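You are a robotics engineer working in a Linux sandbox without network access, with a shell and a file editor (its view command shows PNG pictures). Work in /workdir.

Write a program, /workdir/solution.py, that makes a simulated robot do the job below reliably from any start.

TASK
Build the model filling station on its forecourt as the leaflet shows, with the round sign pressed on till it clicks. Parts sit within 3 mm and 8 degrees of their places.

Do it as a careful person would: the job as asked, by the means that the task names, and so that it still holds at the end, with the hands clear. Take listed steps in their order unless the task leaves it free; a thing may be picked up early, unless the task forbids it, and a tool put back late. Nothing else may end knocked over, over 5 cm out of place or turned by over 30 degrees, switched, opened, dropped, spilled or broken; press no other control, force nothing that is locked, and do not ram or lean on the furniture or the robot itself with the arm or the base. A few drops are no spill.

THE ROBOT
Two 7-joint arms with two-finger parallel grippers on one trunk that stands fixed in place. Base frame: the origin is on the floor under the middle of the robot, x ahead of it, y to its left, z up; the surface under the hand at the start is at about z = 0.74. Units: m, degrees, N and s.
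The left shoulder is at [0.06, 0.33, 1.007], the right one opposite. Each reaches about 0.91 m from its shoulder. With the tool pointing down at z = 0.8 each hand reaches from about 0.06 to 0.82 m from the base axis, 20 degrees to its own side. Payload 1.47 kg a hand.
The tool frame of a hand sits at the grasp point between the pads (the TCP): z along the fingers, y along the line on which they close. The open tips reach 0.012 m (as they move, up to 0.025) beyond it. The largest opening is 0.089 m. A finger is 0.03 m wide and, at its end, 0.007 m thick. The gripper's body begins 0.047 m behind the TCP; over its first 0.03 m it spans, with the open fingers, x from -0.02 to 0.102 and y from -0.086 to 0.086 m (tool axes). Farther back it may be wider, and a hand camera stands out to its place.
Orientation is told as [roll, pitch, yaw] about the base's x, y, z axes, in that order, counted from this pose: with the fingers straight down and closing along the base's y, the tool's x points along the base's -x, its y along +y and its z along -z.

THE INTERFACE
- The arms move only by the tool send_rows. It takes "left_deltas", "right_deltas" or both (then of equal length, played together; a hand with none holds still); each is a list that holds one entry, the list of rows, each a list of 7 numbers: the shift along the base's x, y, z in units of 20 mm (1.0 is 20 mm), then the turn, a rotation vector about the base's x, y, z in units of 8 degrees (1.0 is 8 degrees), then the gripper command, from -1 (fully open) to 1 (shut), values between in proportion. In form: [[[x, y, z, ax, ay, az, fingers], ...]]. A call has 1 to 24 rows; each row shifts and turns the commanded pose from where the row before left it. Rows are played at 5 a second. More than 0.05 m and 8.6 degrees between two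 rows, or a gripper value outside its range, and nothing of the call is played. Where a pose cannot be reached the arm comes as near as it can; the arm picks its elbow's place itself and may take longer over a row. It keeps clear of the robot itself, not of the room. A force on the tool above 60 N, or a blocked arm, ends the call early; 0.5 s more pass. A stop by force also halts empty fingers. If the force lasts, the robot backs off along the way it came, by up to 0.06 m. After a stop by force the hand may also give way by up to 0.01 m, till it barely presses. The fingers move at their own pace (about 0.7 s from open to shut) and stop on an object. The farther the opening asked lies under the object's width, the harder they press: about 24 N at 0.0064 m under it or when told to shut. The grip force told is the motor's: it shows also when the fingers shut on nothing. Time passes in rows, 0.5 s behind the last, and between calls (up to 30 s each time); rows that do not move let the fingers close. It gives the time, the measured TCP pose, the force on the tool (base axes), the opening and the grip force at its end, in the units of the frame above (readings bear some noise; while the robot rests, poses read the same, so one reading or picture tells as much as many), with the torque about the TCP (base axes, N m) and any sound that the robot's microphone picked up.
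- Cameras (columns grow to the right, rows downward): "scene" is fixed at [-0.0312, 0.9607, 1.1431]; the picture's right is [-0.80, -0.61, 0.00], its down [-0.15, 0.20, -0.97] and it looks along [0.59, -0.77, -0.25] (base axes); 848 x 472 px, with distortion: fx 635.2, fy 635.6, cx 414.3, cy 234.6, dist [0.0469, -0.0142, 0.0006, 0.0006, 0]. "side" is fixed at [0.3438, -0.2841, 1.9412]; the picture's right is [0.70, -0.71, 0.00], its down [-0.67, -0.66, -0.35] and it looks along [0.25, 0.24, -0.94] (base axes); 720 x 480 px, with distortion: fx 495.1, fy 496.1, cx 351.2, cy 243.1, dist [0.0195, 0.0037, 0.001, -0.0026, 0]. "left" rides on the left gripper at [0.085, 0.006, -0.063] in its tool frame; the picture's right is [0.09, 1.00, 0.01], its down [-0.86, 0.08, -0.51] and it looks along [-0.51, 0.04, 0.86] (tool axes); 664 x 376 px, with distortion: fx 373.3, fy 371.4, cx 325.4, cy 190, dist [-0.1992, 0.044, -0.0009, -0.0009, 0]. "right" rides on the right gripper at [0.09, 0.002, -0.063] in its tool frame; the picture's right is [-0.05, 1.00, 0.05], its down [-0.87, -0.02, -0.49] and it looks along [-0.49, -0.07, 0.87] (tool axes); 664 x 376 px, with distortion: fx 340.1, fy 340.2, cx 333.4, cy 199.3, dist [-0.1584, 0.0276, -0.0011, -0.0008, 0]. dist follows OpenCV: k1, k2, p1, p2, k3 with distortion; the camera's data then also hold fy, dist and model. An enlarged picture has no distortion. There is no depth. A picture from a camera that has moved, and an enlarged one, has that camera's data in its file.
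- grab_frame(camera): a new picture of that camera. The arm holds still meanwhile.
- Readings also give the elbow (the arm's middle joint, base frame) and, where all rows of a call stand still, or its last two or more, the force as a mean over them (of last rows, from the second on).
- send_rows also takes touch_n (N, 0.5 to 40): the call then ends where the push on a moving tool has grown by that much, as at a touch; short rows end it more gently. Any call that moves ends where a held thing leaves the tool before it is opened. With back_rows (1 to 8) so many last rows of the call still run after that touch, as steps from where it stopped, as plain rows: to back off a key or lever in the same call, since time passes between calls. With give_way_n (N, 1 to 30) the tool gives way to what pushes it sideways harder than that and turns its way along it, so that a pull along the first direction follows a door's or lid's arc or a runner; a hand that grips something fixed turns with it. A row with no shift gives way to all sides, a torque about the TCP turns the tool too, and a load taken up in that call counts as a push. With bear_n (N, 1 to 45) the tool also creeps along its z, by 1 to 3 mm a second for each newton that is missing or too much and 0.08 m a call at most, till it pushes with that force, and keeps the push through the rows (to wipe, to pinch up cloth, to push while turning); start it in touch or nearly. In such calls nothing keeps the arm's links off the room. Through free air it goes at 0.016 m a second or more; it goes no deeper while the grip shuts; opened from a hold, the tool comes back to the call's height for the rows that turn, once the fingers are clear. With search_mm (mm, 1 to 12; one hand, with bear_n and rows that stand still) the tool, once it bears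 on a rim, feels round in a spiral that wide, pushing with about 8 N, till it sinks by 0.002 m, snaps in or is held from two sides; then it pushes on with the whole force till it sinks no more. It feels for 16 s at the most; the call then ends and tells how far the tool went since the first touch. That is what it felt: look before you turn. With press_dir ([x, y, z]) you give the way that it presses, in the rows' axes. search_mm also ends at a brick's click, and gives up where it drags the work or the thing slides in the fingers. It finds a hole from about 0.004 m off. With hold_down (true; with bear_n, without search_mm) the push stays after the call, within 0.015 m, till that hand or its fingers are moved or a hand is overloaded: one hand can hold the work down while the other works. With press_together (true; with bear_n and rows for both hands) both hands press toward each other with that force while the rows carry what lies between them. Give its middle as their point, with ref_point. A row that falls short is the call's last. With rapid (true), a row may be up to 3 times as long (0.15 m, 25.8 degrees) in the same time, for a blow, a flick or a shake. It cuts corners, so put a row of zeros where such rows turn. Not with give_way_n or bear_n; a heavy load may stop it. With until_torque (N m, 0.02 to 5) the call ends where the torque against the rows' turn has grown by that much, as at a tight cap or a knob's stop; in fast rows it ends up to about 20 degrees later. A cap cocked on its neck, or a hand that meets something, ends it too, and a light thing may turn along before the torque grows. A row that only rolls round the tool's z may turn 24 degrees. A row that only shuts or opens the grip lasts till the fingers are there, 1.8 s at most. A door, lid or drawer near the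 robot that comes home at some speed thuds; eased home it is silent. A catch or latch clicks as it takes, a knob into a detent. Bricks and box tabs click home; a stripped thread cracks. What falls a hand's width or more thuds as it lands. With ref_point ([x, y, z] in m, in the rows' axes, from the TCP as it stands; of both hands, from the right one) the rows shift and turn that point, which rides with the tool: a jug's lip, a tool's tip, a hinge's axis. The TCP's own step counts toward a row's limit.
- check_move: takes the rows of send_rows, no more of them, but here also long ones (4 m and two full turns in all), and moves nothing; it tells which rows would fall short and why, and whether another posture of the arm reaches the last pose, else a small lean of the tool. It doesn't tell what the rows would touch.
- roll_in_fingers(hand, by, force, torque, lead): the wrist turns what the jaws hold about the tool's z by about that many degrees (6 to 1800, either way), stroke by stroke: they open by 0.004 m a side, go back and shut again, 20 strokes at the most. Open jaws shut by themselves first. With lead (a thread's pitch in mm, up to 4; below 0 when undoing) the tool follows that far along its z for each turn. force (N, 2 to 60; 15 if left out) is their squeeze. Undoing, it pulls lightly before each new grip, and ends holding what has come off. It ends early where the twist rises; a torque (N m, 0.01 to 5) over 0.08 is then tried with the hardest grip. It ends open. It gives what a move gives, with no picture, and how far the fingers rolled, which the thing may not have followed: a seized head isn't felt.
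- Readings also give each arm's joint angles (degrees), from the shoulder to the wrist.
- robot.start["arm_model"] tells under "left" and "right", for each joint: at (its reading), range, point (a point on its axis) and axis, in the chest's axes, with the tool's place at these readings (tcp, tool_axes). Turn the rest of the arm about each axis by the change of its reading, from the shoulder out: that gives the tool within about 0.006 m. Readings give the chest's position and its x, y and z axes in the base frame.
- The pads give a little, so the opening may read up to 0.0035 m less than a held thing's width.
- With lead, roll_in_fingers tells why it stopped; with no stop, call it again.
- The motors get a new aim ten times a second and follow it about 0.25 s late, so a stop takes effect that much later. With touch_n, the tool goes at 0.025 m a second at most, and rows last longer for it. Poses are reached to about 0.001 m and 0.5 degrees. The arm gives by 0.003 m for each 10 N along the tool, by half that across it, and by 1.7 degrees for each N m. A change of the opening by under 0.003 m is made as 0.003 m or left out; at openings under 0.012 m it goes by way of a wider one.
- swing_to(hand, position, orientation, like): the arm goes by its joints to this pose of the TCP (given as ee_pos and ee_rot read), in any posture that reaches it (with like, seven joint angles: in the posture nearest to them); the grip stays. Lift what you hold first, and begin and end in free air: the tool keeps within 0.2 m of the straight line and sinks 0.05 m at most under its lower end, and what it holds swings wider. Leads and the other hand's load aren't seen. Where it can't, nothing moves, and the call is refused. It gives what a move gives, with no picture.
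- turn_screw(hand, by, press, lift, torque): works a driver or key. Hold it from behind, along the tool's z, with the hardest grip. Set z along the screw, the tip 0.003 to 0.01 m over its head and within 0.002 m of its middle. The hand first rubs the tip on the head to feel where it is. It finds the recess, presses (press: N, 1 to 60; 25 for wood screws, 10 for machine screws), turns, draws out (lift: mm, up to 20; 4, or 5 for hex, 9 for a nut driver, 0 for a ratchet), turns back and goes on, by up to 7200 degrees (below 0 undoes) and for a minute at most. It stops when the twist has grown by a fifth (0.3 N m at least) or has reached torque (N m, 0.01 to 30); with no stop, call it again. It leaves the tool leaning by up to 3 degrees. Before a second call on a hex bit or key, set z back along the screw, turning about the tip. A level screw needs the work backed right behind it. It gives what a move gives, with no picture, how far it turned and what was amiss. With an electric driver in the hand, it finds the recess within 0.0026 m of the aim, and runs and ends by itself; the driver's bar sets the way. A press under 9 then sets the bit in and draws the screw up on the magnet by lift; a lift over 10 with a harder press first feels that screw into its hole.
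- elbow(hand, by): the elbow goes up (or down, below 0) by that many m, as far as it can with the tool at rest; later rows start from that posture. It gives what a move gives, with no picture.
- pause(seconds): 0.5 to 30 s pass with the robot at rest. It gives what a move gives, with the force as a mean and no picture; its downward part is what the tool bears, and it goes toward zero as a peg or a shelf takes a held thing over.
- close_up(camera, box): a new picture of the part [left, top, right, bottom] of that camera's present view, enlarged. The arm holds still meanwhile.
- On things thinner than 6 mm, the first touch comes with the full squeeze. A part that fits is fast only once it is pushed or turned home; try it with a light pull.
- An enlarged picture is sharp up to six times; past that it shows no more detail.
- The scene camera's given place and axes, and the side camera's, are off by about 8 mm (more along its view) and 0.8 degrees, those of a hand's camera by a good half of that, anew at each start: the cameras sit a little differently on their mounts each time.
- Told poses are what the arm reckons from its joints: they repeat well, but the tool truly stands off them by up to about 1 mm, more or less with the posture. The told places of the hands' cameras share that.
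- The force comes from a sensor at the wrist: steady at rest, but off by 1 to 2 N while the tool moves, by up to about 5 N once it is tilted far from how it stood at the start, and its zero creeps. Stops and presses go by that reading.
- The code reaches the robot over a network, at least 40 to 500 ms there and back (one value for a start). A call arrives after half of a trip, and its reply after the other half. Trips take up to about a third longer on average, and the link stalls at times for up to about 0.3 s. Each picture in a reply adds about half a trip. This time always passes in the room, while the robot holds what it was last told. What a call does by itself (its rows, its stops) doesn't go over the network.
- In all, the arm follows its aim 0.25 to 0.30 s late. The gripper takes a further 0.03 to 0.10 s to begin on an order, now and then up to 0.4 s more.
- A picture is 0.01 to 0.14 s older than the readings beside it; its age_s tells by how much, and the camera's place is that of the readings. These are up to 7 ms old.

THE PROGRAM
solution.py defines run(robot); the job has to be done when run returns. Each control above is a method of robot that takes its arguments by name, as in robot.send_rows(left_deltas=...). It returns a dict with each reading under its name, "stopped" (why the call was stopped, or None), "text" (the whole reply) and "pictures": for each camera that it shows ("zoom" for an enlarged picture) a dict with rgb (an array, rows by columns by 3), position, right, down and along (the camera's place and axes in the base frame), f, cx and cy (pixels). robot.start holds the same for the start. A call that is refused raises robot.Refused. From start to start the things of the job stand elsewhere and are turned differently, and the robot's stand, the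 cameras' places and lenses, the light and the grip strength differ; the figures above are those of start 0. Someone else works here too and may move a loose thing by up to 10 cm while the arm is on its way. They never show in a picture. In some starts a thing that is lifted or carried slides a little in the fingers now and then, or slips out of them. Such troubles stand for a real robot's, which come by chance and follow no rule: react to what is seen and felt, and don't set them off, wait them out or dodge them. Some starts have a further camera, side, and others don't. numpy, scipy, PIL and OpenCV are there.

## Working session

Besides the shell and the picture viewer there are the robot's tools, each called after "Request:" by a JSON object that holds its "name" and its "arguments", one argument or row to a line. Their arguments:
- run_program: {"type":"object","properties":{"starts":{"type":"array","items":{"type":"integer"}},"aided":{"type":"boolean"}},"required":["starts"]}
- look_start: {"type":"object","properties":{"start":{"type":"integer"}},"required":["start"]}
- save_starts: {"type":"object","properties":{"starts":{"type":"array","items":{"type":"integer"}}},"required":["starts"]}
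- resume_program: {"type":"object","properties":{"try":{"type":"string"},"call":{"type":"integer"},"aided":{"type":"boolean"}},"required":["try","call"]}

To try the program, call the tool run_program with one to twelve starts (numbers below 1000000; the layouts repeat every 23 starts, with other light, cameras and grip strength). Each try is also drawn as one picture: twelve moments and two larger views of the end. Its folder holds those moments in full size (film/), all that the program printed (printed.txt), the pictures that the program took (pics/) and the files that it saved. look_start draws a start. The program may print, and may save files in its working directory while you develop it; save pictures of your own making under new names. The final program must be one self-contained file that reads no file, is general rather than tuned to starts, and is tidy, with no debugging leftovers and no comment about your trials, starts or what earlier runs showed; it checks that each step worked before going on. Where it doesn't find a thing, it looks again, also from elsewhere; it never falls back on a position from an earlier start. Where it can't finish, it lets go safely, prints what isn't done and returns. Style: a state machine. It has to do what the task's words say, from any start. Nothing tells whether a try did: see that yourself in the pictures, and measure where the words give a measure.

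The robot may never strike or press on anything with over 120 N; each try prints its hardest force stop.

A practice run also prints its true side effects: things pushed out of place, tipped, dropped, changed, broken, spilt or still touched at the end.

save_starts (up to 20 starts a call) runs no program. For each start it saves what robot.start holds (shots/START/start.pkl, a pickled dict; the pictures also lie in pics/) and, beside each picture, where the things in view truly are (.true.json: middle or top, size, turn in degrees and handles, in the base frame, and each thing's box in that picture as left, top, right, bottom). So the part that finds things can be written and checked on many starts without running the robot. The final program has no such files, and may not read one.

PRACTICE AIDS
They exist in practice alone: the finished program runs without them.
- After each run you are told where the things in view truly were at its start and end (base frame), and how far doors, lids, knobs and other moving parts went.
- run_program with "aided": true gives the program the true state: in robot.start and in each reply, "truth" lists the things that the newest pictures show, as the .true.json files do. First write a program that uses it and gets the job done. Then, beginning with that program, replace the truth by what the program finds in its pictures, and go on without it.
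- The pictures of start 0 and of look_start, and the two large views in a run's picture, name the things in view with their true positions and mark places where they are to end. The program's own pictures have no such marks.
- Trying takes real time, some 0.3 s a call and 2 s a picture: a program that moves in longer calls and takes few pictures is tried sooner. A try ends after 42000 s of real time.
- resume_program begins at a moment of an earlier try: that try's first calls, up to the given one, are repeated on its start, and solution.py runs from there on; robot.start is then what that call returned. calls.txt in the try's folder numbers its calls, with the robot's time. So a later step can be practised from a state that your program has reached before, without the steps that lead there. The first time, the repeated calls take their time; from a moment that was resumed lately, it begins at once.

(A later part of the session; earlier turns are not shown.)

```bash
cd /workdir && cat src/e_scene.py src/f_plan.py
```

```text
# ---------------------------------------------------------------------------- the scene

TABLE_HEIGHT = 740.0  # roughly; the pictures tell it exactly
RECOGNISED = 0.27  # likeness from which a thing counts as seen
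SURE = 0.42  # and from which no better match is sought
AT_REST = (2.5, 2.5, 1.5, 2, 2, 5)  # slack of a part that rests where it was found

# Shapes that may be taken for each other, in the order of seeking: large and colourful ones first.
KINDS = [list(alike) for _, alike in itertools.groupby(
    sorted(dict.fromkeys(step.shape for step in STEPS), key=lambda shape: (len(set(shape.channels)) == 1, -shape.radius)),
    lambda shape: shape.radius)]


@dataclass(eq=False)
class Thing:
    shape: Shape
    place: np.ndarray
    score: float = 1.0  # how well it fitted the pictures

    @property
    def boxes(self):
        return self.place @ self.shape.solids

    @property
    def middle(self):
        return carry(self.place, self.shape.middle)[0]


def boxes_of(things):
    return np.concatenate([NO_BOXES] + [thing.boxes for thing in things])


def sighted(shape, guess, views, others):
    """The part that rests near the guess."""
    score, place = locate(shape, guess, views, AT_REST, others)
    return Thing(shape, place, score)


def find(shape, views, guesses, slack):
    """The level thing of this shape near one of the guesses."""
    found = [locate(shape, place, views, slack, NO_BOXES) for place in guesses]
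    score, place = max(found, key=lambda pair: pair[0], default=(0, None))
    if score < RECOGNISED:
        raise Trouble(f"the {shape.name} is not to be seen")
    return Thing(shape, levelled(place))


def calibrated(arm, station, views):
    """Corrects the arm's camera by these views of the forecourt, and tells where they put it."""
    shape, place = station.shape, station.place
    seen = [max((locate(shape, place, [view], (spread, spread, spread, 0.7, 0.7, 1.5), NO_BOXES)
                 for spread in (5, 9, 14)), key=lambda pair: pair[0])[1] for view in views]
    for tolerance in (2, 0.4, 0.2):
        matches = [match_edges(shape, where, view, 0.8, NO_BOXES) for where, view in zip(seen, views)]
        cameras = np.array([view.camera for view in views])

        def errors(steps):
            return misfits(stepped(place, steps[:6]), cameras @ pose(steps[6:9], steps[9:]), matches)

        steps = least_errors(errors, np.zeros(12), (20, 20, 20, 0.01, 0.01, 5, 10, 10, 10, 2, 2, 2), tolerance)
        place, arm.correction = stepped(place, steps[:6]), arm.correction @ pose(steps[6:9], steps[9:])
        seen = [place] * len(views)
    if np.median([likeness(shape, place[None], [view], NO_BOXES) for view in views]) < 0.5:
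        arm.correction = BASE
        raise Trouble(f"the views of the {arm.side} camera do not agree")
    plaster = carry(place, lattice(np.arange(50, 140, 5), np.arange(-40, 20, 5), [0]))
    pixels = [np.int32(view.pixels(carry(inv(view.camera), plaster))).clip(0, view.size - 1) for view in views]
    white = np.median(np.concatenate([view.rgb[at[:, 1], at[:, 0]] for view, at in zip(views, pixels)]), axis=0)
    arm.gains = white.mean() / white
    return place


class Scene:
    """What stands where: the station as far as it is built, the loose parts and everything else."""

    def __init__(self, overview):
        shape = forecourt()
        table = lattice(np.arange(200, 1150, 8), np.arange(-750, 750, 8), [TABLE_HEIGHT + 8])
        self.station = find(shape, overview, search(shape, overview, table, [Z], NO_BOXES, 8), (10, 10, 12, 1, 1, 3))
        self.built, self.loose = [], []
        self.set_around(overview)

    def set_around(self, overview):
        """Places the board under the forecourt, and the leaflet somewhere behind the board."""
        self.table = self.station.place @ pose((0, 30, -24))  # under the middle of the board
        self.board = self.table @ box(350, 160, (0, 8))[None]
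        behind = pose(lattice(np.arange(-500, 500, 12), np.arange(130, 260, 12), [0]))
        places = (self.table @ behind[:, None] @ spin(Z, [-10, 0, 10])).reshape(-1, 4, 4)
        shape = leaflet()
        self.leaflet = find(shape, overview, places[likeliest(shape, places, overview, 150, 5)], (8, 8, 0.001, 0.001, 0.001, 1))
        self.clutter = self.crowded

    @property
    def floor(self):
        return np.concatenate([self.board, [self.table @ box(800, 500, (-40, 0))]])

    @property
    def crowded(self):
        """The layer over the table in which there may be things that were not seen."""
        return self.table @ box(900, 700, (0, 130))[None]

    def obstacles(self, *without):
        things = [thing for thing in (self.station, self.leaflet, *self.loose) if thing not in without]
        return boxes_of(things)

    def ground(self, points):
        """The points, let down onto the forecourt, the board or the table."""
        points = points * [1, 1, 0] + origin(self.table)[2] * Z
        for surface, height in ((self.board, 8), (self.station.boxes[:1], 16)):
            points[inside(points + Z, surface), 2] += height
        return points

    def area(self, pitch):
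        """Ground points wherever a part can be."""
        return self.ground(carry(self.table, lattice(np.arange(-540, 540, pitch), np.arange(-380, 260, pitch), [0])))

    def goal(self, step):
        return self.station.place @ step.goal

    def set_built(self, steps):
        self.built, self.station.shape = steps, forecourt()
        for step in steps:
            self.station.shape.join(step.shape, step.goal)
        self.station.shape.finished()

    def missing(self):
        """The shapes of the parts that are neither built in nor known to lie somewhere."""
        shapes = [step.shape for step in STEPS if step not in self.built]
        for thing in self.loose:
            shapes.remove(thing.shape)
        return shapes

    def settle_on(self, alike, rivals):
        """Takes the rivals that fit best for the parts of these shapes, as far as they leave each other room."""
        self.loose = [thing for thing in self.loose if thing.shape not in alike]
        for thing in sorted(rivals, key=lambda thing: -thing.score):
            if (thing.score > RECOGNISED and thing.shape in self.missing()
                    and clearance(thing.boxes[None], self.obstacles())[0] > -3):
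                self.loose.append(thing)

    def recheck(self, alike, views):
        """Places the known parts of these shapes anew, if the views show them well."""
        rivals = []
        for thing in (thing for thing in self.loose if thing.shape in alike):
            others = self.obstacles(thing)
            if sightings(thing.shape, thing.place, views, others) < 2:
                rivals.append(thing)
                continue
            rivals += [sighted(shape, varied(shape, thing.place, np.r_[0, 0, 0, turn * Z], BASE), views, others)
                       for shape in alike for turn in (0, 90, 180, 270)[:4 // len(shape.twins)]]
        self.settle_on(alike, rivals)

    def seek(self, alike, views, ground, ups, sure):
        """Searches for the parts of these shapes that are missing or fit worse than this."""
        rivals = [thing for thing in self.loose if thing.shape in alike]
        doubtful = [thing for thing in rivals if thing.score < sure]
        others = self.obstacles(*doubtful)
        for shape in alike:
            if shape in self.missing() + [thing.shape for thing in doubtful]:
                rivals += [sighted(shape, place, views, others)
                           for place in search(shape, views, ground, shape.ups[ups], others)]
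        self.settle_on(alike, rivals)

    def review(self, views, wanted=()):
        """Checks the known parts and seeks the others; the wanted ones also in unusual places and postures."""
        ground = self.area(3)
        beside = ground[ground[:, 2] < origin(self.table)[2] + 12]
        for alike in KINDS:
            self.recheck(alike, views)
            self.seek(alike, views, beside, slice(alike[0].usual), SURE)
        for alike in KINDS:
            if set(alike) & set(wanted):
                self.seek(alike, views, ground, slice(None), 0)

    def map_clutter(self, views, overview):
        """Finds the wooden holders on the board, and what lies heaped on the table around it."""
        known = grown(self.obstacles(), 4)
        cells = self.area(5)
        cells = cells[inside(cells - Z, grown(self.board, [-8, -8, 0]))] + 7 * Z
        share, count = colour_share(views, cells, [CHANNEL["wood"]])
        holders = pose(cells[(share > 0.45) & (count >= 2) & ~inside(cells, known)]) @ box(3.5, 3.5, (-7, 5))

        cells = np.concatenate([self.area(30), carry(self.table, lattice(np.arange(-540, 150, 30), [280, 310, 340, 370], [0]))])
        cells = cells[~inside(cells + Z, grown(np.concatenate([self.board, known]), 20))]
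        heights, standing = np.zeros(len(cells)), np.ones(len(cells), bool)
        for height in (10, 40, 70, 100):
            standing &= colour_share([*views, *overview], cells + height * Z, [CHANNEL["table"], CHANNEL["grey"]])[0] < 0.3
            heights[standing] = height + 25
        heaps = [pose(cell) @ box(20, 20, (0, height)) for cell, height in zip(cells, heights) if height]
        self.clutter = np.array([*holders, *heaps]).reshape(-1, 4, 4)


# ---------------------------------------------------------------------------- planning

TAKING, LETTING_GO = 16.0, 8.0  # how much wider than the part the fingers open
HOVER = pose(-60 * Z)  # from a grasp back to where the hand waits and looks
LIFT = pose(22 * Z)  # frees a part from its holder


class Grasps:
    """The ways to hold a shape: the tool's poses in its frame, their widths and their merits."""

    def __init__(self, shape, shell):
        turns = (spin(Y, np.arange(0, 360, 15))[:, None] @ spin(Z, [0, 180])).reshape(-1, 1, 4, 4)
        self.shell, found = shell, []
        for hold, width in shape.holds:
            tip = fingertip(width)
            tools = (hold @ turns @ pose(lattice([-11, 0, 11], [0], np.array([3, 9, 18]) - tip))).reshape(-1, 4, 4)
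            hand = np.concatenate([finger_boxes(width + 3), grown(shell, 3)])
            tools = tools[clearance(tools[:, None] @ hand, shape.solids, 1.0) > 0.3]
            pad = lattice(np.arange(-14, 15, 2), [width / 2 - 1.5], tip - np.arange(1, 40, 2))
            touching = inside(carry(tools, pad).reshape(-1, 3), shape.solids).reshape(len(tools), -1).mean(1)
            merits = 2.5 * np.sqrt(touching) + 0.005 * hold[2, 3] - 0.01 * abs(hold[0, 3])
            found.append((tools, np.full(len(tools), width), np.where(touching > 0.03, merits, -np.inf)))
        self.tools, self.widths, self.merits = (np.concatenate(column) for column in zip(*found))

    def hands(self, chosen, opening):
        """Boxes of the hand, in the shape's frame, as it opens this much wider than the part."""
        widths, which = np.unique(self.widths[chosen], return_inverse=True)
        hands = np.array([np.concatenate([finger_boxes(width)[::5], finger_boxes(min(width + opening, WIDE_OPEN)),
                                          self.shell]) for width in widths])
        return self.tools[chosen, None] @ hands[which]


@dataclass
class Plan:
    """Which arm takes which thing how, and where it puts it."""
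    arm: Arm
    thing: Thing
    step: Step
    grasp: np.ndarray  # the tool's pose in the thing's frame
    width: float


class Planner:
    """Finds a grasp that works where a part lies and where it belongs, or a place to regrip it."""

    def __init__(self, arms, scene):
        self.arms, self.scene = arms, scene
        shell = np.concatenate([arms[0].shell, arms[1].shell[-2:-1]])
        self.grasps = {shape: Grasps(shape, shell) for shape in dict.fromkeys(step.shape for step in STEPS)}

    def obstacles(self, thing):
        return np.concatenate([self.scene.obstacles(thing), self.scene.clutter])

    def rate(self, thing, places, chosen, opening):
        """How good the chosen grasps are with the thing at these places, by arm, place and grasp."""
        grasps, obstacles = self.grasps[thing.shape], self.obstacles(thing)
        tools = places[:, None] @ grasps.tools[chosen]
        tilts = angle_between(tools[..., :3, 2], -Z)
        scores = np.full((2, *tilts.shape), -np.inf)
        where = np.argwhere(tilts < 95)
        for batch in np.array_split(where, len(where) // 600 + 1) if len(where) else ():
            hands = places[batch[:, 0], None] @ grasps.hands(chosen[batch[:, 1]], opening)
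            aloft = clearance(hands, self.scene.floor, 2.0) > 1.5
            gaps = clearance(hands[aloft], obstacles, 10.0)
            place, grasp = batch[aloft][gaps > 2].T
            for index, arm in enumerate(self.arms) if len(place) else ():
                joints, reached = arm.solve(tools[place, grasp])
                links = arm.body(tools[place, grasp], joints, NO_BOXES)
                reached &= clearance(links, np.concatenate([self.scene.floor, self.scene.leaflet.boxes]), 9.0) > 8
                ease = np.minimum(joints - arm.limits[:, 0], arm.limits[:, 1] - joints).min(1).clip(max=30) / 30
                camera_tilt = angle_between((tools[place, grasp] @ arm.mount)[:, :3, 2], -Z)
                score = 0.2 * gaps[gaps > 2] + ease - tilts[place, grasp] / 90 - camera_tilt / 120
                scores[index, place, grasp] = np.where(reached, score, -np.inf)
        return scores

    def works(self, plan):
        """Whether every move of the plan is within reach and free."""
        arm, thing, step, grasp = plan.arm, plan.thing, plan.step, plan.grasp
        obstacles = np.concatenate([self.obstacles(thing), self.scene.floor])
        goal, take = self.scene.goal(step), thing.place @ grasp
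        over = goal @ step.entering(10, step.depth + 10) @ grasp
        taking, shut = arm.hand(min(plan.width + TAKING, WIDE_OPEN)), arm.hand(plan.width)
        loaded = np.concatenate([shut, inv(grasp) @ thing.shape.solids])
        return (arm.passes(np.array([take, LIFT @ take, *line(take, take @ HOVER, 12)]), taking, obstacles)
                and arm.passes(np.array([over, goal @ step.entering(0, step.depth) @ grasp, goal @ grasp]), shut, obstacles)
                and arm.passes(line(goal @ grasp, goal @ grasp @ HOVER, 12), arm.hand(plan.width + LETTING_GO), obstacles)
                and clearance((LIFT @ thing.boxes)[None], obstacles)[0] > -2
                and arm.route(take @ HOVER, taking, obstacles, start=arm.home) is not None
                and arm.route(over, loaded, obstacles, start=LIFT @ take) is not None)

    def best(self, thing, scores, steps, chosen):
        """The best plan that works; scores go by arm, twin, step and chosen grasp."""
        grasps, place = self.grasps[thing.shape], thing.place
        scores = scores + RANDOM.normal(0, 0.05, scores.shape)
        for _ in range(40):
            if scores.max() == -np.inf:
                break
            arm, twin, step, grasp = np.unravel_index(scores.argmax(), scores.shape)
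            thing.place = place @ thing.shape.twins[twin]
            tool = grasps.tools[chosen[grasp]]
            plan = Plan(self.arms[arm], thing, steps[step], tool, grasps.widths[chosen[grasp]])
            if self.works(plan):
                return plan
            scores[arm, twin, step] -= 0.6 * (apart(grasps.tools[chosen], tool)[1] < 20)
            scores[arm, twin, step, grasp] = -np.inf
        thing.place = place
        return None

    def resting_places(self, thing):
        """Steps that put the thing down on the emptiest spots of the board."""
        scene = self.scene
        spots = scene.area(20)
        spots = spots[inside(spots - Z, grown(scene.board, [-25, -25, 0]))]
        rests = np.array([thing.shape.resting(up) for up in thing.shape.ups if up[2] >= 0])
        places = (pose(spots)[:, None, None] @ spin(Z, np.arange(0, 360, 30))[:, None] @ rests).reshape(-1, 4, 4)
        room = clearance(places[:, None] @ thing.shape.solids, self.obstacles(thing), 45.0)
        feet = carry(places, thing.shape.corners) * [1, 1, 0] + (origin(scene.table)[2] + 4) * Z
        room[~inside(feet.reshape(-1, 3), grown(scene.board, 5)).reshape(len(places), -1).all(1)] = 0
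        distance = np.min([norm(origin(places) - arm.shoulder, axis=1) for arm in self.arms], axis=0)
        merit = np.where(room > 12, room - 0.1 * distance + RANDOM.normal(0, 8, len(room)), -np.inf)
        merit = merit.reshape(len(spots), -1)
        order = np.argsort(-merit, axis=0)[:4] * merit.shape[1] + np.arange(merit.shape[1])
        return [Step(thing.shape, inv(scene.station.place) @ places[index], 0)
                for index in order.flat if merit.flat[index] > -np.inf]

    def plan(self, step):
        """A plan that builds in a part for this step, or else one that lays it ready for that."""
        grasps = self.grasps[step.shape]
        things = [thing for thing in self.scene.loose if thing.shape is step.shape]
        usable = np.nonzero(grasps.merits > -np.inf)[0]
        rated = []
        for thing in things:
            putting = self.rate(thing, self.scene.goal(step)[None], usable, LETTING_GO) + grasps.merits[usable]
            taking = self.rate(thing, thing.place @ step.shape.twins, usable, TAKING)
            rated.append((thing, taking, putting))
        for thing, taking, putting in sorted(rated, key=lambda entry: -(entry[1] + entry[2]).max()):
            plan = self.best(thing, (taking + putting)[:, :, None], [step], usable)
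            if plan:
                return plan
        for thing, taking, putting in rated:
            rests = self.resting_places(thing)
            if not rests:
                continue
            places = np.array([self.scene.goal(rest) for rest in rests])
            first, second = (np.argsort(-scores + RANDOM.normal(0, 0.4, len(usable)))[:60]
                             for scores in (taking.max((0, 1)) + grasps.merits[usable], putting.max((0, 1))))
            onward = (self.rate(thing, places, usable[second], TAKING) + putting[:, :, second]).max((0, 2))
            down = self.rate(thing, places, usable[first], LETTING_GO) + grasps.merits[usable[first]] + onward[:, None]
            plan = self.best(thing, taking[:, :, None, first] + down[:, None], rests, usable[first])
            if plan:
                return plan
        raise Trouble(f"there is no way to bring the {step.shape.name} to its place")


def viewpoint_route(arm, points, distances, obstacles, keep_out, blockers, earlier, spread, twist):
    """A route to a camera pose that shows the points from another side than the earlier ones, or None."""
    middle = points.mean(0)
    tips = [(0, 0), *itertools.product((16, 30, 44, 58), range(0, 360, 30))]
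    sides = np.array([spin(Z, bearing) @ spin(Y, tip) for tip, bearing in tips])
    eyes = (pose(middle) @ sides[:, None] @ pose(np.outer(distances, Z))).reshape(-1, 4, 4)
    covered = np.repeat([hidden(eye, points, blockers).mean() for eye in origin(eyes)], 8)
    cameras = (eyes[:, None] @ spin(Z, np.arange(0, 360, 45)) @ DOWN).reshape(-1, 4, 4)
    cost = (70 * covered + 0.08 * norm(origin(cameras) - middle, axis=1) + RANDOM.normal(0, 2, len(cameras))
            + 0.3 * np.abs(angle_between(cameras[:, :3, 2], -Z) - 28))
    if earlier:
        cost -= angle_between(cameras[:, None, :3, 2], np.array(earlier)[:, :3, 2]).min(1).clip(max=spread)
        cost -= twist * apart(cameras[:, None], np.array(earlier))[1].min(1).clip(max=120)
    tools = cameras @ inv(arm.mount)
    upright = (angle_between(tools[:, :3, 2], -Z) < 70) & (clearance(tools[:, None] @ arm.riding, keep_out, 21.0) > 20)
    tools, cost = tools[upright], cost[upright]
    joints, reached = arm.solve(tools)
    order = np.argsort(cost + 0.1 * np.abs(joints - arm.joints).max(1) + 0.5 * (45 - joints[:, 3]).clip(0))
    order = order[reached[order]][:100]
    order = order[clearance(arm.body(tools[order], joints[order], arm.riding), obstacles) > 25]
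    routes = (arm.route(tool, arm.riding, obstacles) for tool in tools[order[:8]])
    return next((route for route in routes if route is not None), None)
```

```bash
cd /workdir && cat src/g_job.py dev/build.py dev/hook.py
```

```text
# ---------------------------------------------------------------------------- the job

MOST_SETBACKS = 12
MOST_TRIES = 9  # at one step of the leaflet
ALIGNED = (2, 2, 0.4, 0.05, 0.05, 0.4)  # slack of the station between two looks at it


class Builder:
    """The state machine: each state does one step of the job and returns the next state."""

    def __init__(self, robot):
        self.robot = robot
        self.arms = [Arm(robot, "left"), Arm(robot, "right")]
        self.scene = self.planner = self.plan = None
        self.overview = []
        self.held = None  # the held part's pose in the tool frame
        self.clicked = False
        self.setbacks, self.misses, self.tries = 0, 0, dict.fromkeys(STEPS, 0)

    def run(self):
        state = self.unfold
        while state:
            try:
                state = state()
            except (Trouble, self.robot.Refused) as trouble:
                print(f"{state.__name__}: {trouble}")
                self.setbacks += 1
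                state = self.recover if self.setbacks <= MOST_SETBACKS else self.give_up
                if self.setbacks > MOST_SETBACKS + 1:
                    break
        undone = [step.shape.name for step in STEPS if not self.scene or step not in self.scene.built]
        undone += ["click of the sign"] * (not self.clicked)
        print("Not done: " + ", ".join(undone) if undone else "The filling station is built.")

    # ---- moving and looking

    def other(self, arm):
        return self.arms[arm is self.arms[0]]

    def nearest(self, point):
        return min(self.arms, key=lambda arm: norm(arm.shoulder - point))

    def surroundings(self, arm):
        if self.scene is None:
            return np.concatenate([[box((200, 2000), 2000, (0, TABLE_HEIGHT + 275))], self.other(arm).boxes])
        return np.concatenate([self.scene.obstacles(), self.scene.clutter, self.scene.floor, self.other(arm).boxes])

    def travel(self, arm, goal):
        arm.drive(arm.route(goal, arm.riding, self.surroundings(arm)))

    def park(self, arm):
        if max(apart(arm.tool, arm.home)) > 10:
            self.travel(arm, arm.home)

    def look(self, arm, points, count, distances, earlier=(), spread=45, twist=0.0, enlarged=False):
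        """Up to so many views of the points from different sides."""
        views, obstacles = [], self.surroundings(arm)
        things = [self.scene.station, self.scene.leaflet, *self.scene.loose]
        blockers = np.concatenate([boxes_of(things), self.other(arm).boxes])
        blockers = blockers[[not inside(points.mean(0)[None], piece[None])[0] for piece in blockers]]
        for _ in range(count):
            cameras = [*earlier, *(view.camera for view in views)]
            route = viewpoint_route(arm, points, distances, obstacles, self.scene.crowded, blockers, cameras, spread, twist)
            if route is not None:
                arm.drive(route)
                views.append(arm.picture(points, enlarged))
        return views

    def look_alone(self, arm, points, count, distances, **options):
        self.park(self.other(arm))
        views = self.look(arm, points, count, distances, **options)
        if len(views) < 2:
            raise Trouble("there is no place to look from")
        return views

    # ---- getting to know the scene

    def unfold(self):
        for arm in self.arms:
            arm.move(pose(Z * max(0, origin(arm.home)[2] - origin(arm.tool)[2])) @ arm.tool)
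        for arm in self.arms:
            arm.unfold()
        return self.orient

    def orient(self):
        """Finds the forecourt, its board and the leaflet from high above."""
        self.overview = []
        for arm in self.arms:
            self.park(self.other(arm))
            side = np.sign(arm.shoulder[1])
            for at, roll in (((530, 220 * side, 1280), 90 * side - 90), ((600, 130 * side, 1260), -90)):
                at = at + min(self.setbacks, 1) * RANDOM.uniform((-70, -30, 0), (0, 30, 0))
                self.travel(arm, pose(at, roll * Z) @ spin(X, 180) @ inv(arm.mount))
                self.overview.append(arm.picture(np.array([[at[0], at[1], TABLE_HEIGHT]])))
        self.scene = Scene(self.overview)
        return self.calibrate

    def calibrate(self):
        """Works out from views of the forecourt how each hand's camera truly sits, and its white."""
        station, places = self.scene.station, []
        top = lattice([-140, 0, 140], [-85, 85], [6])
        for arm in self.arms[::-1]:
            views = self.look_alone(arm, carry(station.place, top), 4, (260, 320, 380), spread=55, twist=0.4)
            places.append(calibrated(arm, station, views))
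            self.overview += views
        station.place = levelled(stepped(places[0], step_between(*places) / 2))
        self.scene.set_around(self.overview)
        self.planner = Planner(self.arms, self.scene)
        return self.survey

    def survey(self):
        """Looks over the whole board and the table in front of it."""
        scene, views = self.scene, []
        spots = [(-265, 100), (-265, -120), (265, 100), (265, -120)]
        if self.setbacks:
            spots = [(-60, 0), (90, 0), *(spots + RANDOM.uniform(-60, 60, (4, 2)))]
        patches = [carry(scene.station.place, lattice([x - 60, x, x + 60], [y - 60, y, y + 60], [20])) for x, y in spots]
        for points in sorted(patches, key=lambda points: self.nearest(points.mean(0)).side):
            views += self.look_alone(self.nearest(points.mean(0)), points, 3, (260, 320, 380))
        scene.review(views)
        for alike in KINDS:
            scene.recheck(alike, views)
        if self.overview:
            scene.map_clutter(views, self.overview)
            self.overview = []
        return self.choose

    # ---- one step of the leaflet

    def choose(self):
        """Has a close look at the next part and its neighbours, and plans how to take it."""
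        scene = self.scene
        step = next((step for step in STEPS if step not in scene.built), None)
        if step is None:
            return self.inspect
        self.tries[step] += 1
        if self.tries[step] > MOST_TRIES:
            return self.give_up
        for looked in (False, True):
            things = [thing for thing in scene.loose if thing.shape is step.shape]
            if not things:
                raise Trouble(f"the {step.shape.name} is not to be seen")
            if not looked:
                points = carry(things[0].place, step.shape.spots[:30, 0] + step.shape.spots[:30, 1])
                scene.review(self.look_alone(self.nearest(things[0].middle), points, 3, (210, 260, 320, 400)))
        self.plan = self.planner.plan(step)
        return self.approach

    def approach(self):
        """Brings the open hand over the part, and makes sure that it is still there."""
        arm, thing = self.plan.arm, self.plan.thing
        self.park(self.other(arm))
        arm.grip(min(self.plan.width + TAKING, WIDE_OPEN))
        self.travel(arm, thing.place @ self.plan.grasp @ HOVER)
        views, others = [arm.picture(thing.middle[None])], self.scene.obstacles(thing)
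        if sightings(thing.shape, thing.place, views, others):
            score, place = locate(thing.shape, thing.place, views, (2, 2, 0.3, 0.2, 0.2, 2), others)
            distance, angle = apart(place, thing.place)
            if score < RECOGNISED or distance > 4 or angle > 7:
                return self.choose
            thing.place = place
        return self.take

    def take(self):
        arm, thing = self.plan.arm, self.plan.thing
        tool = thing.place @ self.plan.grasp
        arm.move(tool @ HOVER)
        if not arm.move(tool, 4, touch_n=4) and apart(arm.tool, tool)[0] > 2.5:
            raise Trouble(f"the hand met something on its way to the {thing.shape.name}")
        arm.settle(tool)
        arm.grip(0)
        if not self.grips():
            raise Trouble(f"the {thing.shape.name} is not between the fingers")
        self.scene.loose.remove(thing)
        self.hold(inv(self.plan.grasp))
        if not arm.move(LIFT @ arm.tool, 4):
            raise Trouble(arm.stopped)
        self.misses = 0
        return self.bring

    def grips(self):
        return abs(self.plan.arm.width - self.plan.width) < 4

    def hold(self, held):
        self.held = held
        self.plan.arm.load = NO_BOXES if held is None else held @ self.plan.thing.shape.solids

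    def tool_at(self, outward, height, lean=1.0):
        """Where the tool is with the held part on its way into its seat."""
        step = self.plan.step
        return self.scene.goal(step) @ step.entering(outward, height, lean) @ inv(self.held)

    def offset(self):
        """Where the leading corner of the held part is, counted from where it belongs."""
        step = self.plan.step
        corner = step.side * np.diag(step.shape.solids[0])[:3]
        return carry(inv(self.scene.goal(step)) @ self.plan.arm.tool @ self.held, corner)[0] - corner

    def bring(self):
        self.travel(self.plan.arm, self.tool_at(10, self.plan.step.depth + 10))
        return self.aim

    def second_view(self, place, earlier):
        """What the free hand sees of the part at this place and of the station under it."""
        shape, station = self.plan.step.shape, self.scene.station
        points = carry(place, shape.spots[:40, 0] + shape.spots[:40, 1])
        around = carry(self.scene.goal(self.plan.step), lattice([-70, 70], [-50, 50], [0]))
        around[:, 2] = origin(station.place)[2]
        helper = self.other(self.plan.arm)
        views = self.look(helper, np.concatenate([points, around]), 1, (280, 350, 430), [earlier], 70, enlarged=True)
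        return views

    def register(self, own, seconds, others):
        """Places the station by the working hand's view, and the other views by the station."""
        station = self.scene.station
        score, place = locate(station.shape, station.place, [own], ALIGNED, others)
        if score < RECOGNISED:
            raise Trouble("the forecourt is not where it was")
        station.place = place
        for view in seconds:
            score, seen = locate(station.shape, place, [view], (2, 2, 1.5, 0.1, 0.1, 0.3), others)
            if score > RECOGNISED:
                view.told = place @ inv(seen) @ view.told
        return [own, *seconds]

    def aim(self):
        """Measures how the part sits in the fingers and where its seat is."""
        arm, step, scene = self.plan.arm, self.plan.step, self.scene
        if not self.grips():
            raise Trouble(f"the {step.shape.name} has slipped out")
        views = [arm.picture(origin(scene.goal(step))[None])]
        if step in STEPS:
            seconds = self.second_view(arm.tool @ self.held, views[0].camera)
            views = self.register(views[0], seconds, np.concatenate([arm.boxes, boxes_of(scene.loose)]))
        others = np.concatenate([scene.obstacles(), arm.tool @ arm.hand(arm.width + 2)])
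        play = step.shape.play
        found = [locate(step.shape, arm.tool @ self.held, views, (slide, 1, slide, play, 1.5 * slide, play), others, arm.tool)
                 for slide in (1.5, 7)]
        score, place = found[found[1][0] > found[0][0] + 0.06]
        if score < RECOGNISED:
            raise Trouble(f"the {step.shape.name} is not to be seen in the hand")
        self.hold(inv(arm.tool) @ place)
        return self.lean_in if any(step.lead) else self.lower

    def sink(self, height, force, stride=1.0):
        """Lowers the held part to this height over its place, or till it bears with this force."""
        arm = self.plan.arm
        if self.offset()[2] > height:
            arm.move(pose((height - self.offset()[2]) * Z) @ arm.tool, stride, touch_n=force)
        if not self.grips():
            raise Trouble(f"the {self.plan.step.shape.name} has slipped out")

    def lean_in(self):
        """Dips one corner into the socket, slides it home and stands the part up."""
        arm, step = self.plan.arm, self.plan.step
        inward = -1.4 - 0.5 * self.misses
        arm.move(self.tool_at(4, step.depth + 2.5), 4)
        arm.move(self.tool_at(inward, step.depth + 2.5), 1, touch_n=2.5)
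        if not arm.stopped:
            arm.settle(self.tool_at(inward, step.depth + 2.5), 0.35)
        self.sink(step.depth - 3, 2, 0.7)
        slide = rotate(self.scene.goal(step), (0.8 * step.side - self.offset()) * [1, 1, 0])
        arm.follow(pose(np.outer(np.minimum(np.arange(1, 14) / 10, 1), slide)) @ arm.tool,
                   bear_n=3, give_way_n=2, press_dir=[0, 0, -1])
        if self.offset()[2] > step.depth - 2.5:
            return self.missed
        arm.move(pose(rotate(self.scene.goal(step), self.offset() * [1, 1, 0]).clip(-0.7, 0.7))
                 @ self.tool_at(0, self.offset()[2], lean=0), swing=1.5)
        return self.seat

    def lower(self):
        tool = self.tool_at(0, self.plan.step.depth + 3)
        self.plan.arm.move(tool, 4)
        self.plan.arm.settle(tool, 0.35)
        return self.seat

    def seat(self):
        """Presses the part down, giving way to the sides, till it is at the bottom of its seat."""
        arm, step = self.plan.arm, self.plan.step
        self.sink(-3 if step.depth else -12, 4)
        if self.offset()[2] > 1.2 and step.depth:
            arm.follow(np.tile(arm.tool, (8, 1, 1)), bear_n=7, give_way_n=1.5, press_dir=[0, 0, -1])
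        if self.offset()[2] > (step.depth - 1 if step.clicks else 2.2) and step.depth:
            return self.missed
        return self.let_go

    def missed(self):
        self.misses += 1
        self.plan.arm.move(pose(Z * (self.plan.step.depth + 10 - self.offset()[2])) @ self.plan.arm.tool, 3)
        if self.misses > 2:
            raise Trouble(f"the {self.plan.step.shape.name} does not go in")
        self.plan.arm.move(self.tool_at(10, self.plan.step.depth + 10), 4)
        return self.aim

    def let_go(self):
        arm, thing = self.plan.arm, self.plan.thing
        thing.place = self.scene.goal(self.plan.step)
        arm.grip(self.plan.width + LETTING_GO)
        self.hold(None)
        self.scene.loose.append(thing)
        arm.move(arm.tool @ HOVER, 5)
        return self.check if self.plan.step in STEPS else self.choose

    def check(self):
        """Makes sure that the part stands in its place."""
        arm, thing, step, scene = self.plan.arm, self.plan.thing, self.plan.step, self.scene
        own, helper = arm.picture(thing.middle[None]), self.other(arm)
        seconds = [helper.picture(corners(grown(thing.boxes, 45)), True)] if max(apart(helper.tool, helper.home)) > 10 else []
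        views = self.register(own, seconds, np.concatenate([arm.boxes, boxes_of(scene.loose)]))
        others = np.concatenate([scene.obstacles(thing), arm.boxes])
        score, thing.place = locate(step.shape, scene.goal(step), views, (1.5, 1.5, 1.5, 1.5, 1.5, 2), others)
        distance = norm(thing.middle - carry(scene.goal(step), step.shape.middle)[0])
        angle = apart(thing.place, scene.goal(step))[1]
        if score < RECOGNISED:
            raise Trouble(f"the {step.shape.name} is not in its place")
        if step.clicks or distance < 2.2 and angle < 5:
            scene.loose.remove(thing)
            scene.set_built(scene.built + [step])
            if step.clicks:
                return self.press
        return self.choose

    def press(self):
        return self.choose

    def inspect(self):
        return self.finish

    def finish(self):
        for arm in self.arms:
            self.park(arm)

    # ---- when something goes wrong

    def recover(self):
        if self.planner is None:
            self.scene = None
            return self.orient
        return self.give_up

    def give_up(self):
        return self.finish


def run(robot):
    Builder(robot).run()
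"""build.py [final] [stop=expr] [resume=path]"""
import sys,glob,re
src=''.join(open(f).read() for f in sorted(glob.glob('/workdir/src/*.py')))
o=dict(a.split('=',1) if '=' in a else (a,1) for a in sys.argv[1:])
if 'final' not in o:
    g=open('/workdir/src/g_job.py').read()
    states=[n for n in re.findall(r'    def (\w+)\(self\):',g) if re.search(r'self\.%s\b(?!\()'%n,g)]
    src+=f"\nSTATES={states}\nRESUME={o.get('resume')!r}\nSTOP=lambda s,name:{o.get('stop','False')}\n"+open('/workdir/dev/hook.py').read()
    if 'extra' in o: src+=open(o['extra']).read()
open('/workdir/solution.py','w').write(src); compile(src,'s','exec'); print(len(src.splitlines()),'lines')


# ============================ dev hooks
import pickle,time,traceback,os
np.set_printoptions(suppress=True,linewidth=200)
LOG=open('log.txt','w'); SHOTS=[]; TRUTH={}; NOW=['',0,None]; T0=time.time()
def log(*a): print(*a,file=LOG,flush=True)
def r1(x,n=1): return np.round(x,n).tolist()
def pp(P): return f"{r1(origin(P))} {r1(Rotation.from_matrix(P[:3,:3]).as_euler('xyz',degrees=True))}"
class Spy:
    def __init__(s,r): s.r=r; s.start=r.start; s.Refused=r.Refused; s.t=0; s.truth(r.start)
    def truth(s,rep):
        new=[t for t in rep.get('truth') or [] if 'size' in t]
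        for t in new:
            same=[k for k in TRUTH if k[0]==t['name']]; cap=2 if t['name'] in('short shop wall','canopy column') else 1
            c=np.array(t['centre']); near=sorted(same,key=lambda k:norm(np.array(TRUTH[k]['centre'])-c))
            key=near[0] if near and (len(same)>=cap or norm(np.array(TRUTH[near[0]]['centre'])-c)<.011) else (t['name'],len(same))
            TRUTH[key]=t
    def __getattr__(s,n):
        def f(**k):
            try: rep=getattr(s.r,n)(**k)
            except s.Refused as e: log('   REFUSED',n,r1(k.get('like',0)),str(e)[:200]); raise
            NOW[1]+=1; s.t=rep.get('time_s',s.t); s.truth(rep); h='left' if 'left_deltas' in k or k.get('hand')=='left' else 'right'
            if n!='close_up':
                ex=[l for l in rep['text'].split('\n') if not l.startswith(('left_','right_','chest','time_s','stopped','truth','left joints','right joints')) and l.strip()]
                B=NOW[2]; off=''
                if B and B.held is not None and B.plan.arm.side==h and NOW[0] not in('take','bring'):
                    B.plan.arm.read(rep); G=B.scene.goal(B.plan.step); off=f"off {r1(B.offset())} {r1(turn_of(inv(G)@B.plan.arm.tool@B.held))} F {r1(np.array(rep[h+'_force'])@G[:3,:3])}"
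                if n=='swing_to': off=f"dj {np.abs(np.array(rep[h+'_joint angles'])-k['like']).max():.0f} dp {1000*norm(np.array(rep[h+'_ee_pos'])-k['position']):.1f}"
                log(f"   #{NOW[1]} t{s.t} {n} {h[0]}",len(k.get(h+'_deltas',[[]])[0]),{a:b for a,b in k.items() if a.endswith('_n')} or '',off or f"F {rep[h+'_force']}",'w',round(rep[h+'_grip_width']*1000,1),(rep['stopped'] or '')[:110],str(ex)[:200] if ex else '')
            return rep
        return f
_vi=View.__init__
def vi(s,p,arm,depth):
    _vi(s,p,arm,depth); s.n=len(SHOTS); B=NOW[2]
    SHOTS.append(dict(p,side=arm.side,tool=arm.tool,width=arm.width,joints=arm.joints,tag=NOW[0],depth=depth,correction=arm.correction,gains=arm.gains,call=NOW[1],truth=list(TRUTH.values())))
    log(f'   picture {s.n} {arm.side}')
View.__init__=vi
_loc=locate
def locate(shape,guess,views,slack,others,axes=BASE):
    s,P=_loc(shape,guess,views,slack,others,axes)
    if NOW[0] in('approach','aim','check','inspect','press'):
        d=pose(carry(guess,shape.middle)[0]-origin(axes))@axes; d=inv(d)@P@inv(guess)@d
        log(f'   locate {shape.name} {[v.n for v in views]} {s:.2f} {pp(d)}'); CALLS.append((NOW[0],shape.name,[st.shape.name for st in NOW[2].scene.built],guess,[(v.n,v.told) for v in views],slack,others,axes,s,P))
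    return s,P
CALLS=[]
_rev=Scene.review
def rev(s,views,wanted=()):
    old=list(s.loose); t0=time.time(); _rev(s,views,wanted)
    log(f'   review {time.time()-t0:.0f}s missing',[m.name for m in s.missing()],*[f'\n     {t.shape.name} {t.score:.2f} {pp(t.place)}' for t in s.loose if t not in old])
Scene.review=rev
def wrap(name):
    f=getattr(Builder,name)
    def g(s):
        NOW[0]=name; NOW[2]=s; log(f'== {name} call {NOW[1]} real {time.time()-T0:.0f}')
        if name in('choose','approach','bring','aim','press','inspect','recover','survey'):
            rs=[a.robot for a in s.arms]; pl=s.planner; rb=s.robot; s.robot=None; s.planner=None
            for a in s.arms: a.robot=None
            os.makedirs('st',exist_ok=True); dump((name,s,STEPS),f'st/{NOW[1]}.pkl')
            for a in s.arms: a.robot=rb
            s.robot=rb; s.planner=pl
        if STOP(s,name): return None
        try: nxt=f(s)
        except Exception as e: log('!!',repr(e)); raise
        if name=='choose' and nxt==s.approach:
            p=s.plan; tl=lambda P:round(angle_between((P@p.grasp)[:3,2],-Z))
            log(f"   PLAN {p.step.shape.name} {p.arm.side} w{p.width} tilt {tl(p.thing.place)}/{tl(s.scene.goal(p.step))} {pp(p.grasp)} {'' if p.step in STEPS else 'STAGE'}")
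        if name=='calibrate': log('   cal',[pp(a.correction) for a in s.arms],pp(s.scene.station.place),'leaflet',pp(inv(s.scene.station.place)@s.scene.leaflet.place))
        return nxt
    g.__name__=name; setattr(Builder,name,g)
class Pk(pickle.Pickler):
    def persistent_id(s,o): return o.__name__ if isinstance(o,type) and o.__name__ in('Builder','Arm','Scene','Thing','Shape','Step','Plan') else None
def flat(o,memo):
    if id(o) in memo: return memo[id(o)]
    n=type(o).__name__
    if n=='Step' and o in STEPS: return ('@step',STEPS.index(o))
    if n=='Shape': return ('@shape',o.name)
    if n in('Builder','Arm','Scene','Thing','Step','Plan'):
        r=memo[id(o)]={'@':n}; r.update({k:flat(v,memo) for k,v in vars(o).items() if k not in('optics','overview')})
        if n=='Arm': r['optics']={**o.optics,'rgb':np.zeros(o.optics['rgb'].shape[:2]+(0,))}
        return r
    if isinstance(o,list): return [flat(x,memo) for x in o]
    if isinstance(o,dict): return {'@':'dict','items':[(flat(k,memo),flat(v,memo)) for k,v in o.items()]}
    return o
def dump(x,f): pickle.dump((x[0],flat(x[1],{})),open(f,'wb'))
def unflat(o,memo):
    if isinstance(o,tuple) and len(o)==2 and isinstance(o[0],str) and o[0][0]=='@':
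        return STEPS[o[1]] if o[0]=='@step' else {**{s.shape.name:s.shape for s in STEPS},'forecourt':forecourt(),'leaflet':leaflet()}[o[1]]
    if isinstance(o,list): return [unflat(x,memo) for x in o]
    if isinstance(o,dict) and '@' in o:
        if id(o) in memo: return memo[id(o)]
        if o['@']=='dict': return {unflat(k,memo):unflat(v,memo) for k,v in o['items']}
        c=globals()[o['@']]; r=memo[id(o)]=c.__new__(c); r.__dict__.update({k:unflat(v,memo) for k,v in o.items() if k!='@'}); return r
    return o
def restore(f,robot=None):
    name,o=pickle.load(open(f,'rb')); B=unflat(o,{}); B.robot=robot
    for a in B.arms: a.robot=robot
    B.scene.set_built(B.scene.built); B.planner=Planner(B.arms,B.scene); return name,B
for _n in STATES: wrap(_n)
def run(robot):
    spy=Spy(robot); B=None
    try:
        if RESUME:
            name,B=restore(RESUME,spy); NOW[1]=int(os.path.basename(RESUME)[:-4]); B.unfold=getattr(B,name)
        else: B=Builder(spy)
        B.run()
    except Exception: print(traceback.format_exc()[-900:]); log(traceback.format_exc())
    finally:
        pickle.dump((SHOTS,list(TRUTH.values()),CALLS,{k:v for k,v in robot.start.items() if k!='pictures'}|{'pictures':{h:robot.start['pictures'][h] for h in('left','right') if h in robot.start.get('pictures',{})}}),open('shots.pkl','wb'))
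        print(f'robot {spy.t:.0f} s real {time.time()-T0:.0f} s calls {NOW[1]} pics {len(SHOTS)}')
```

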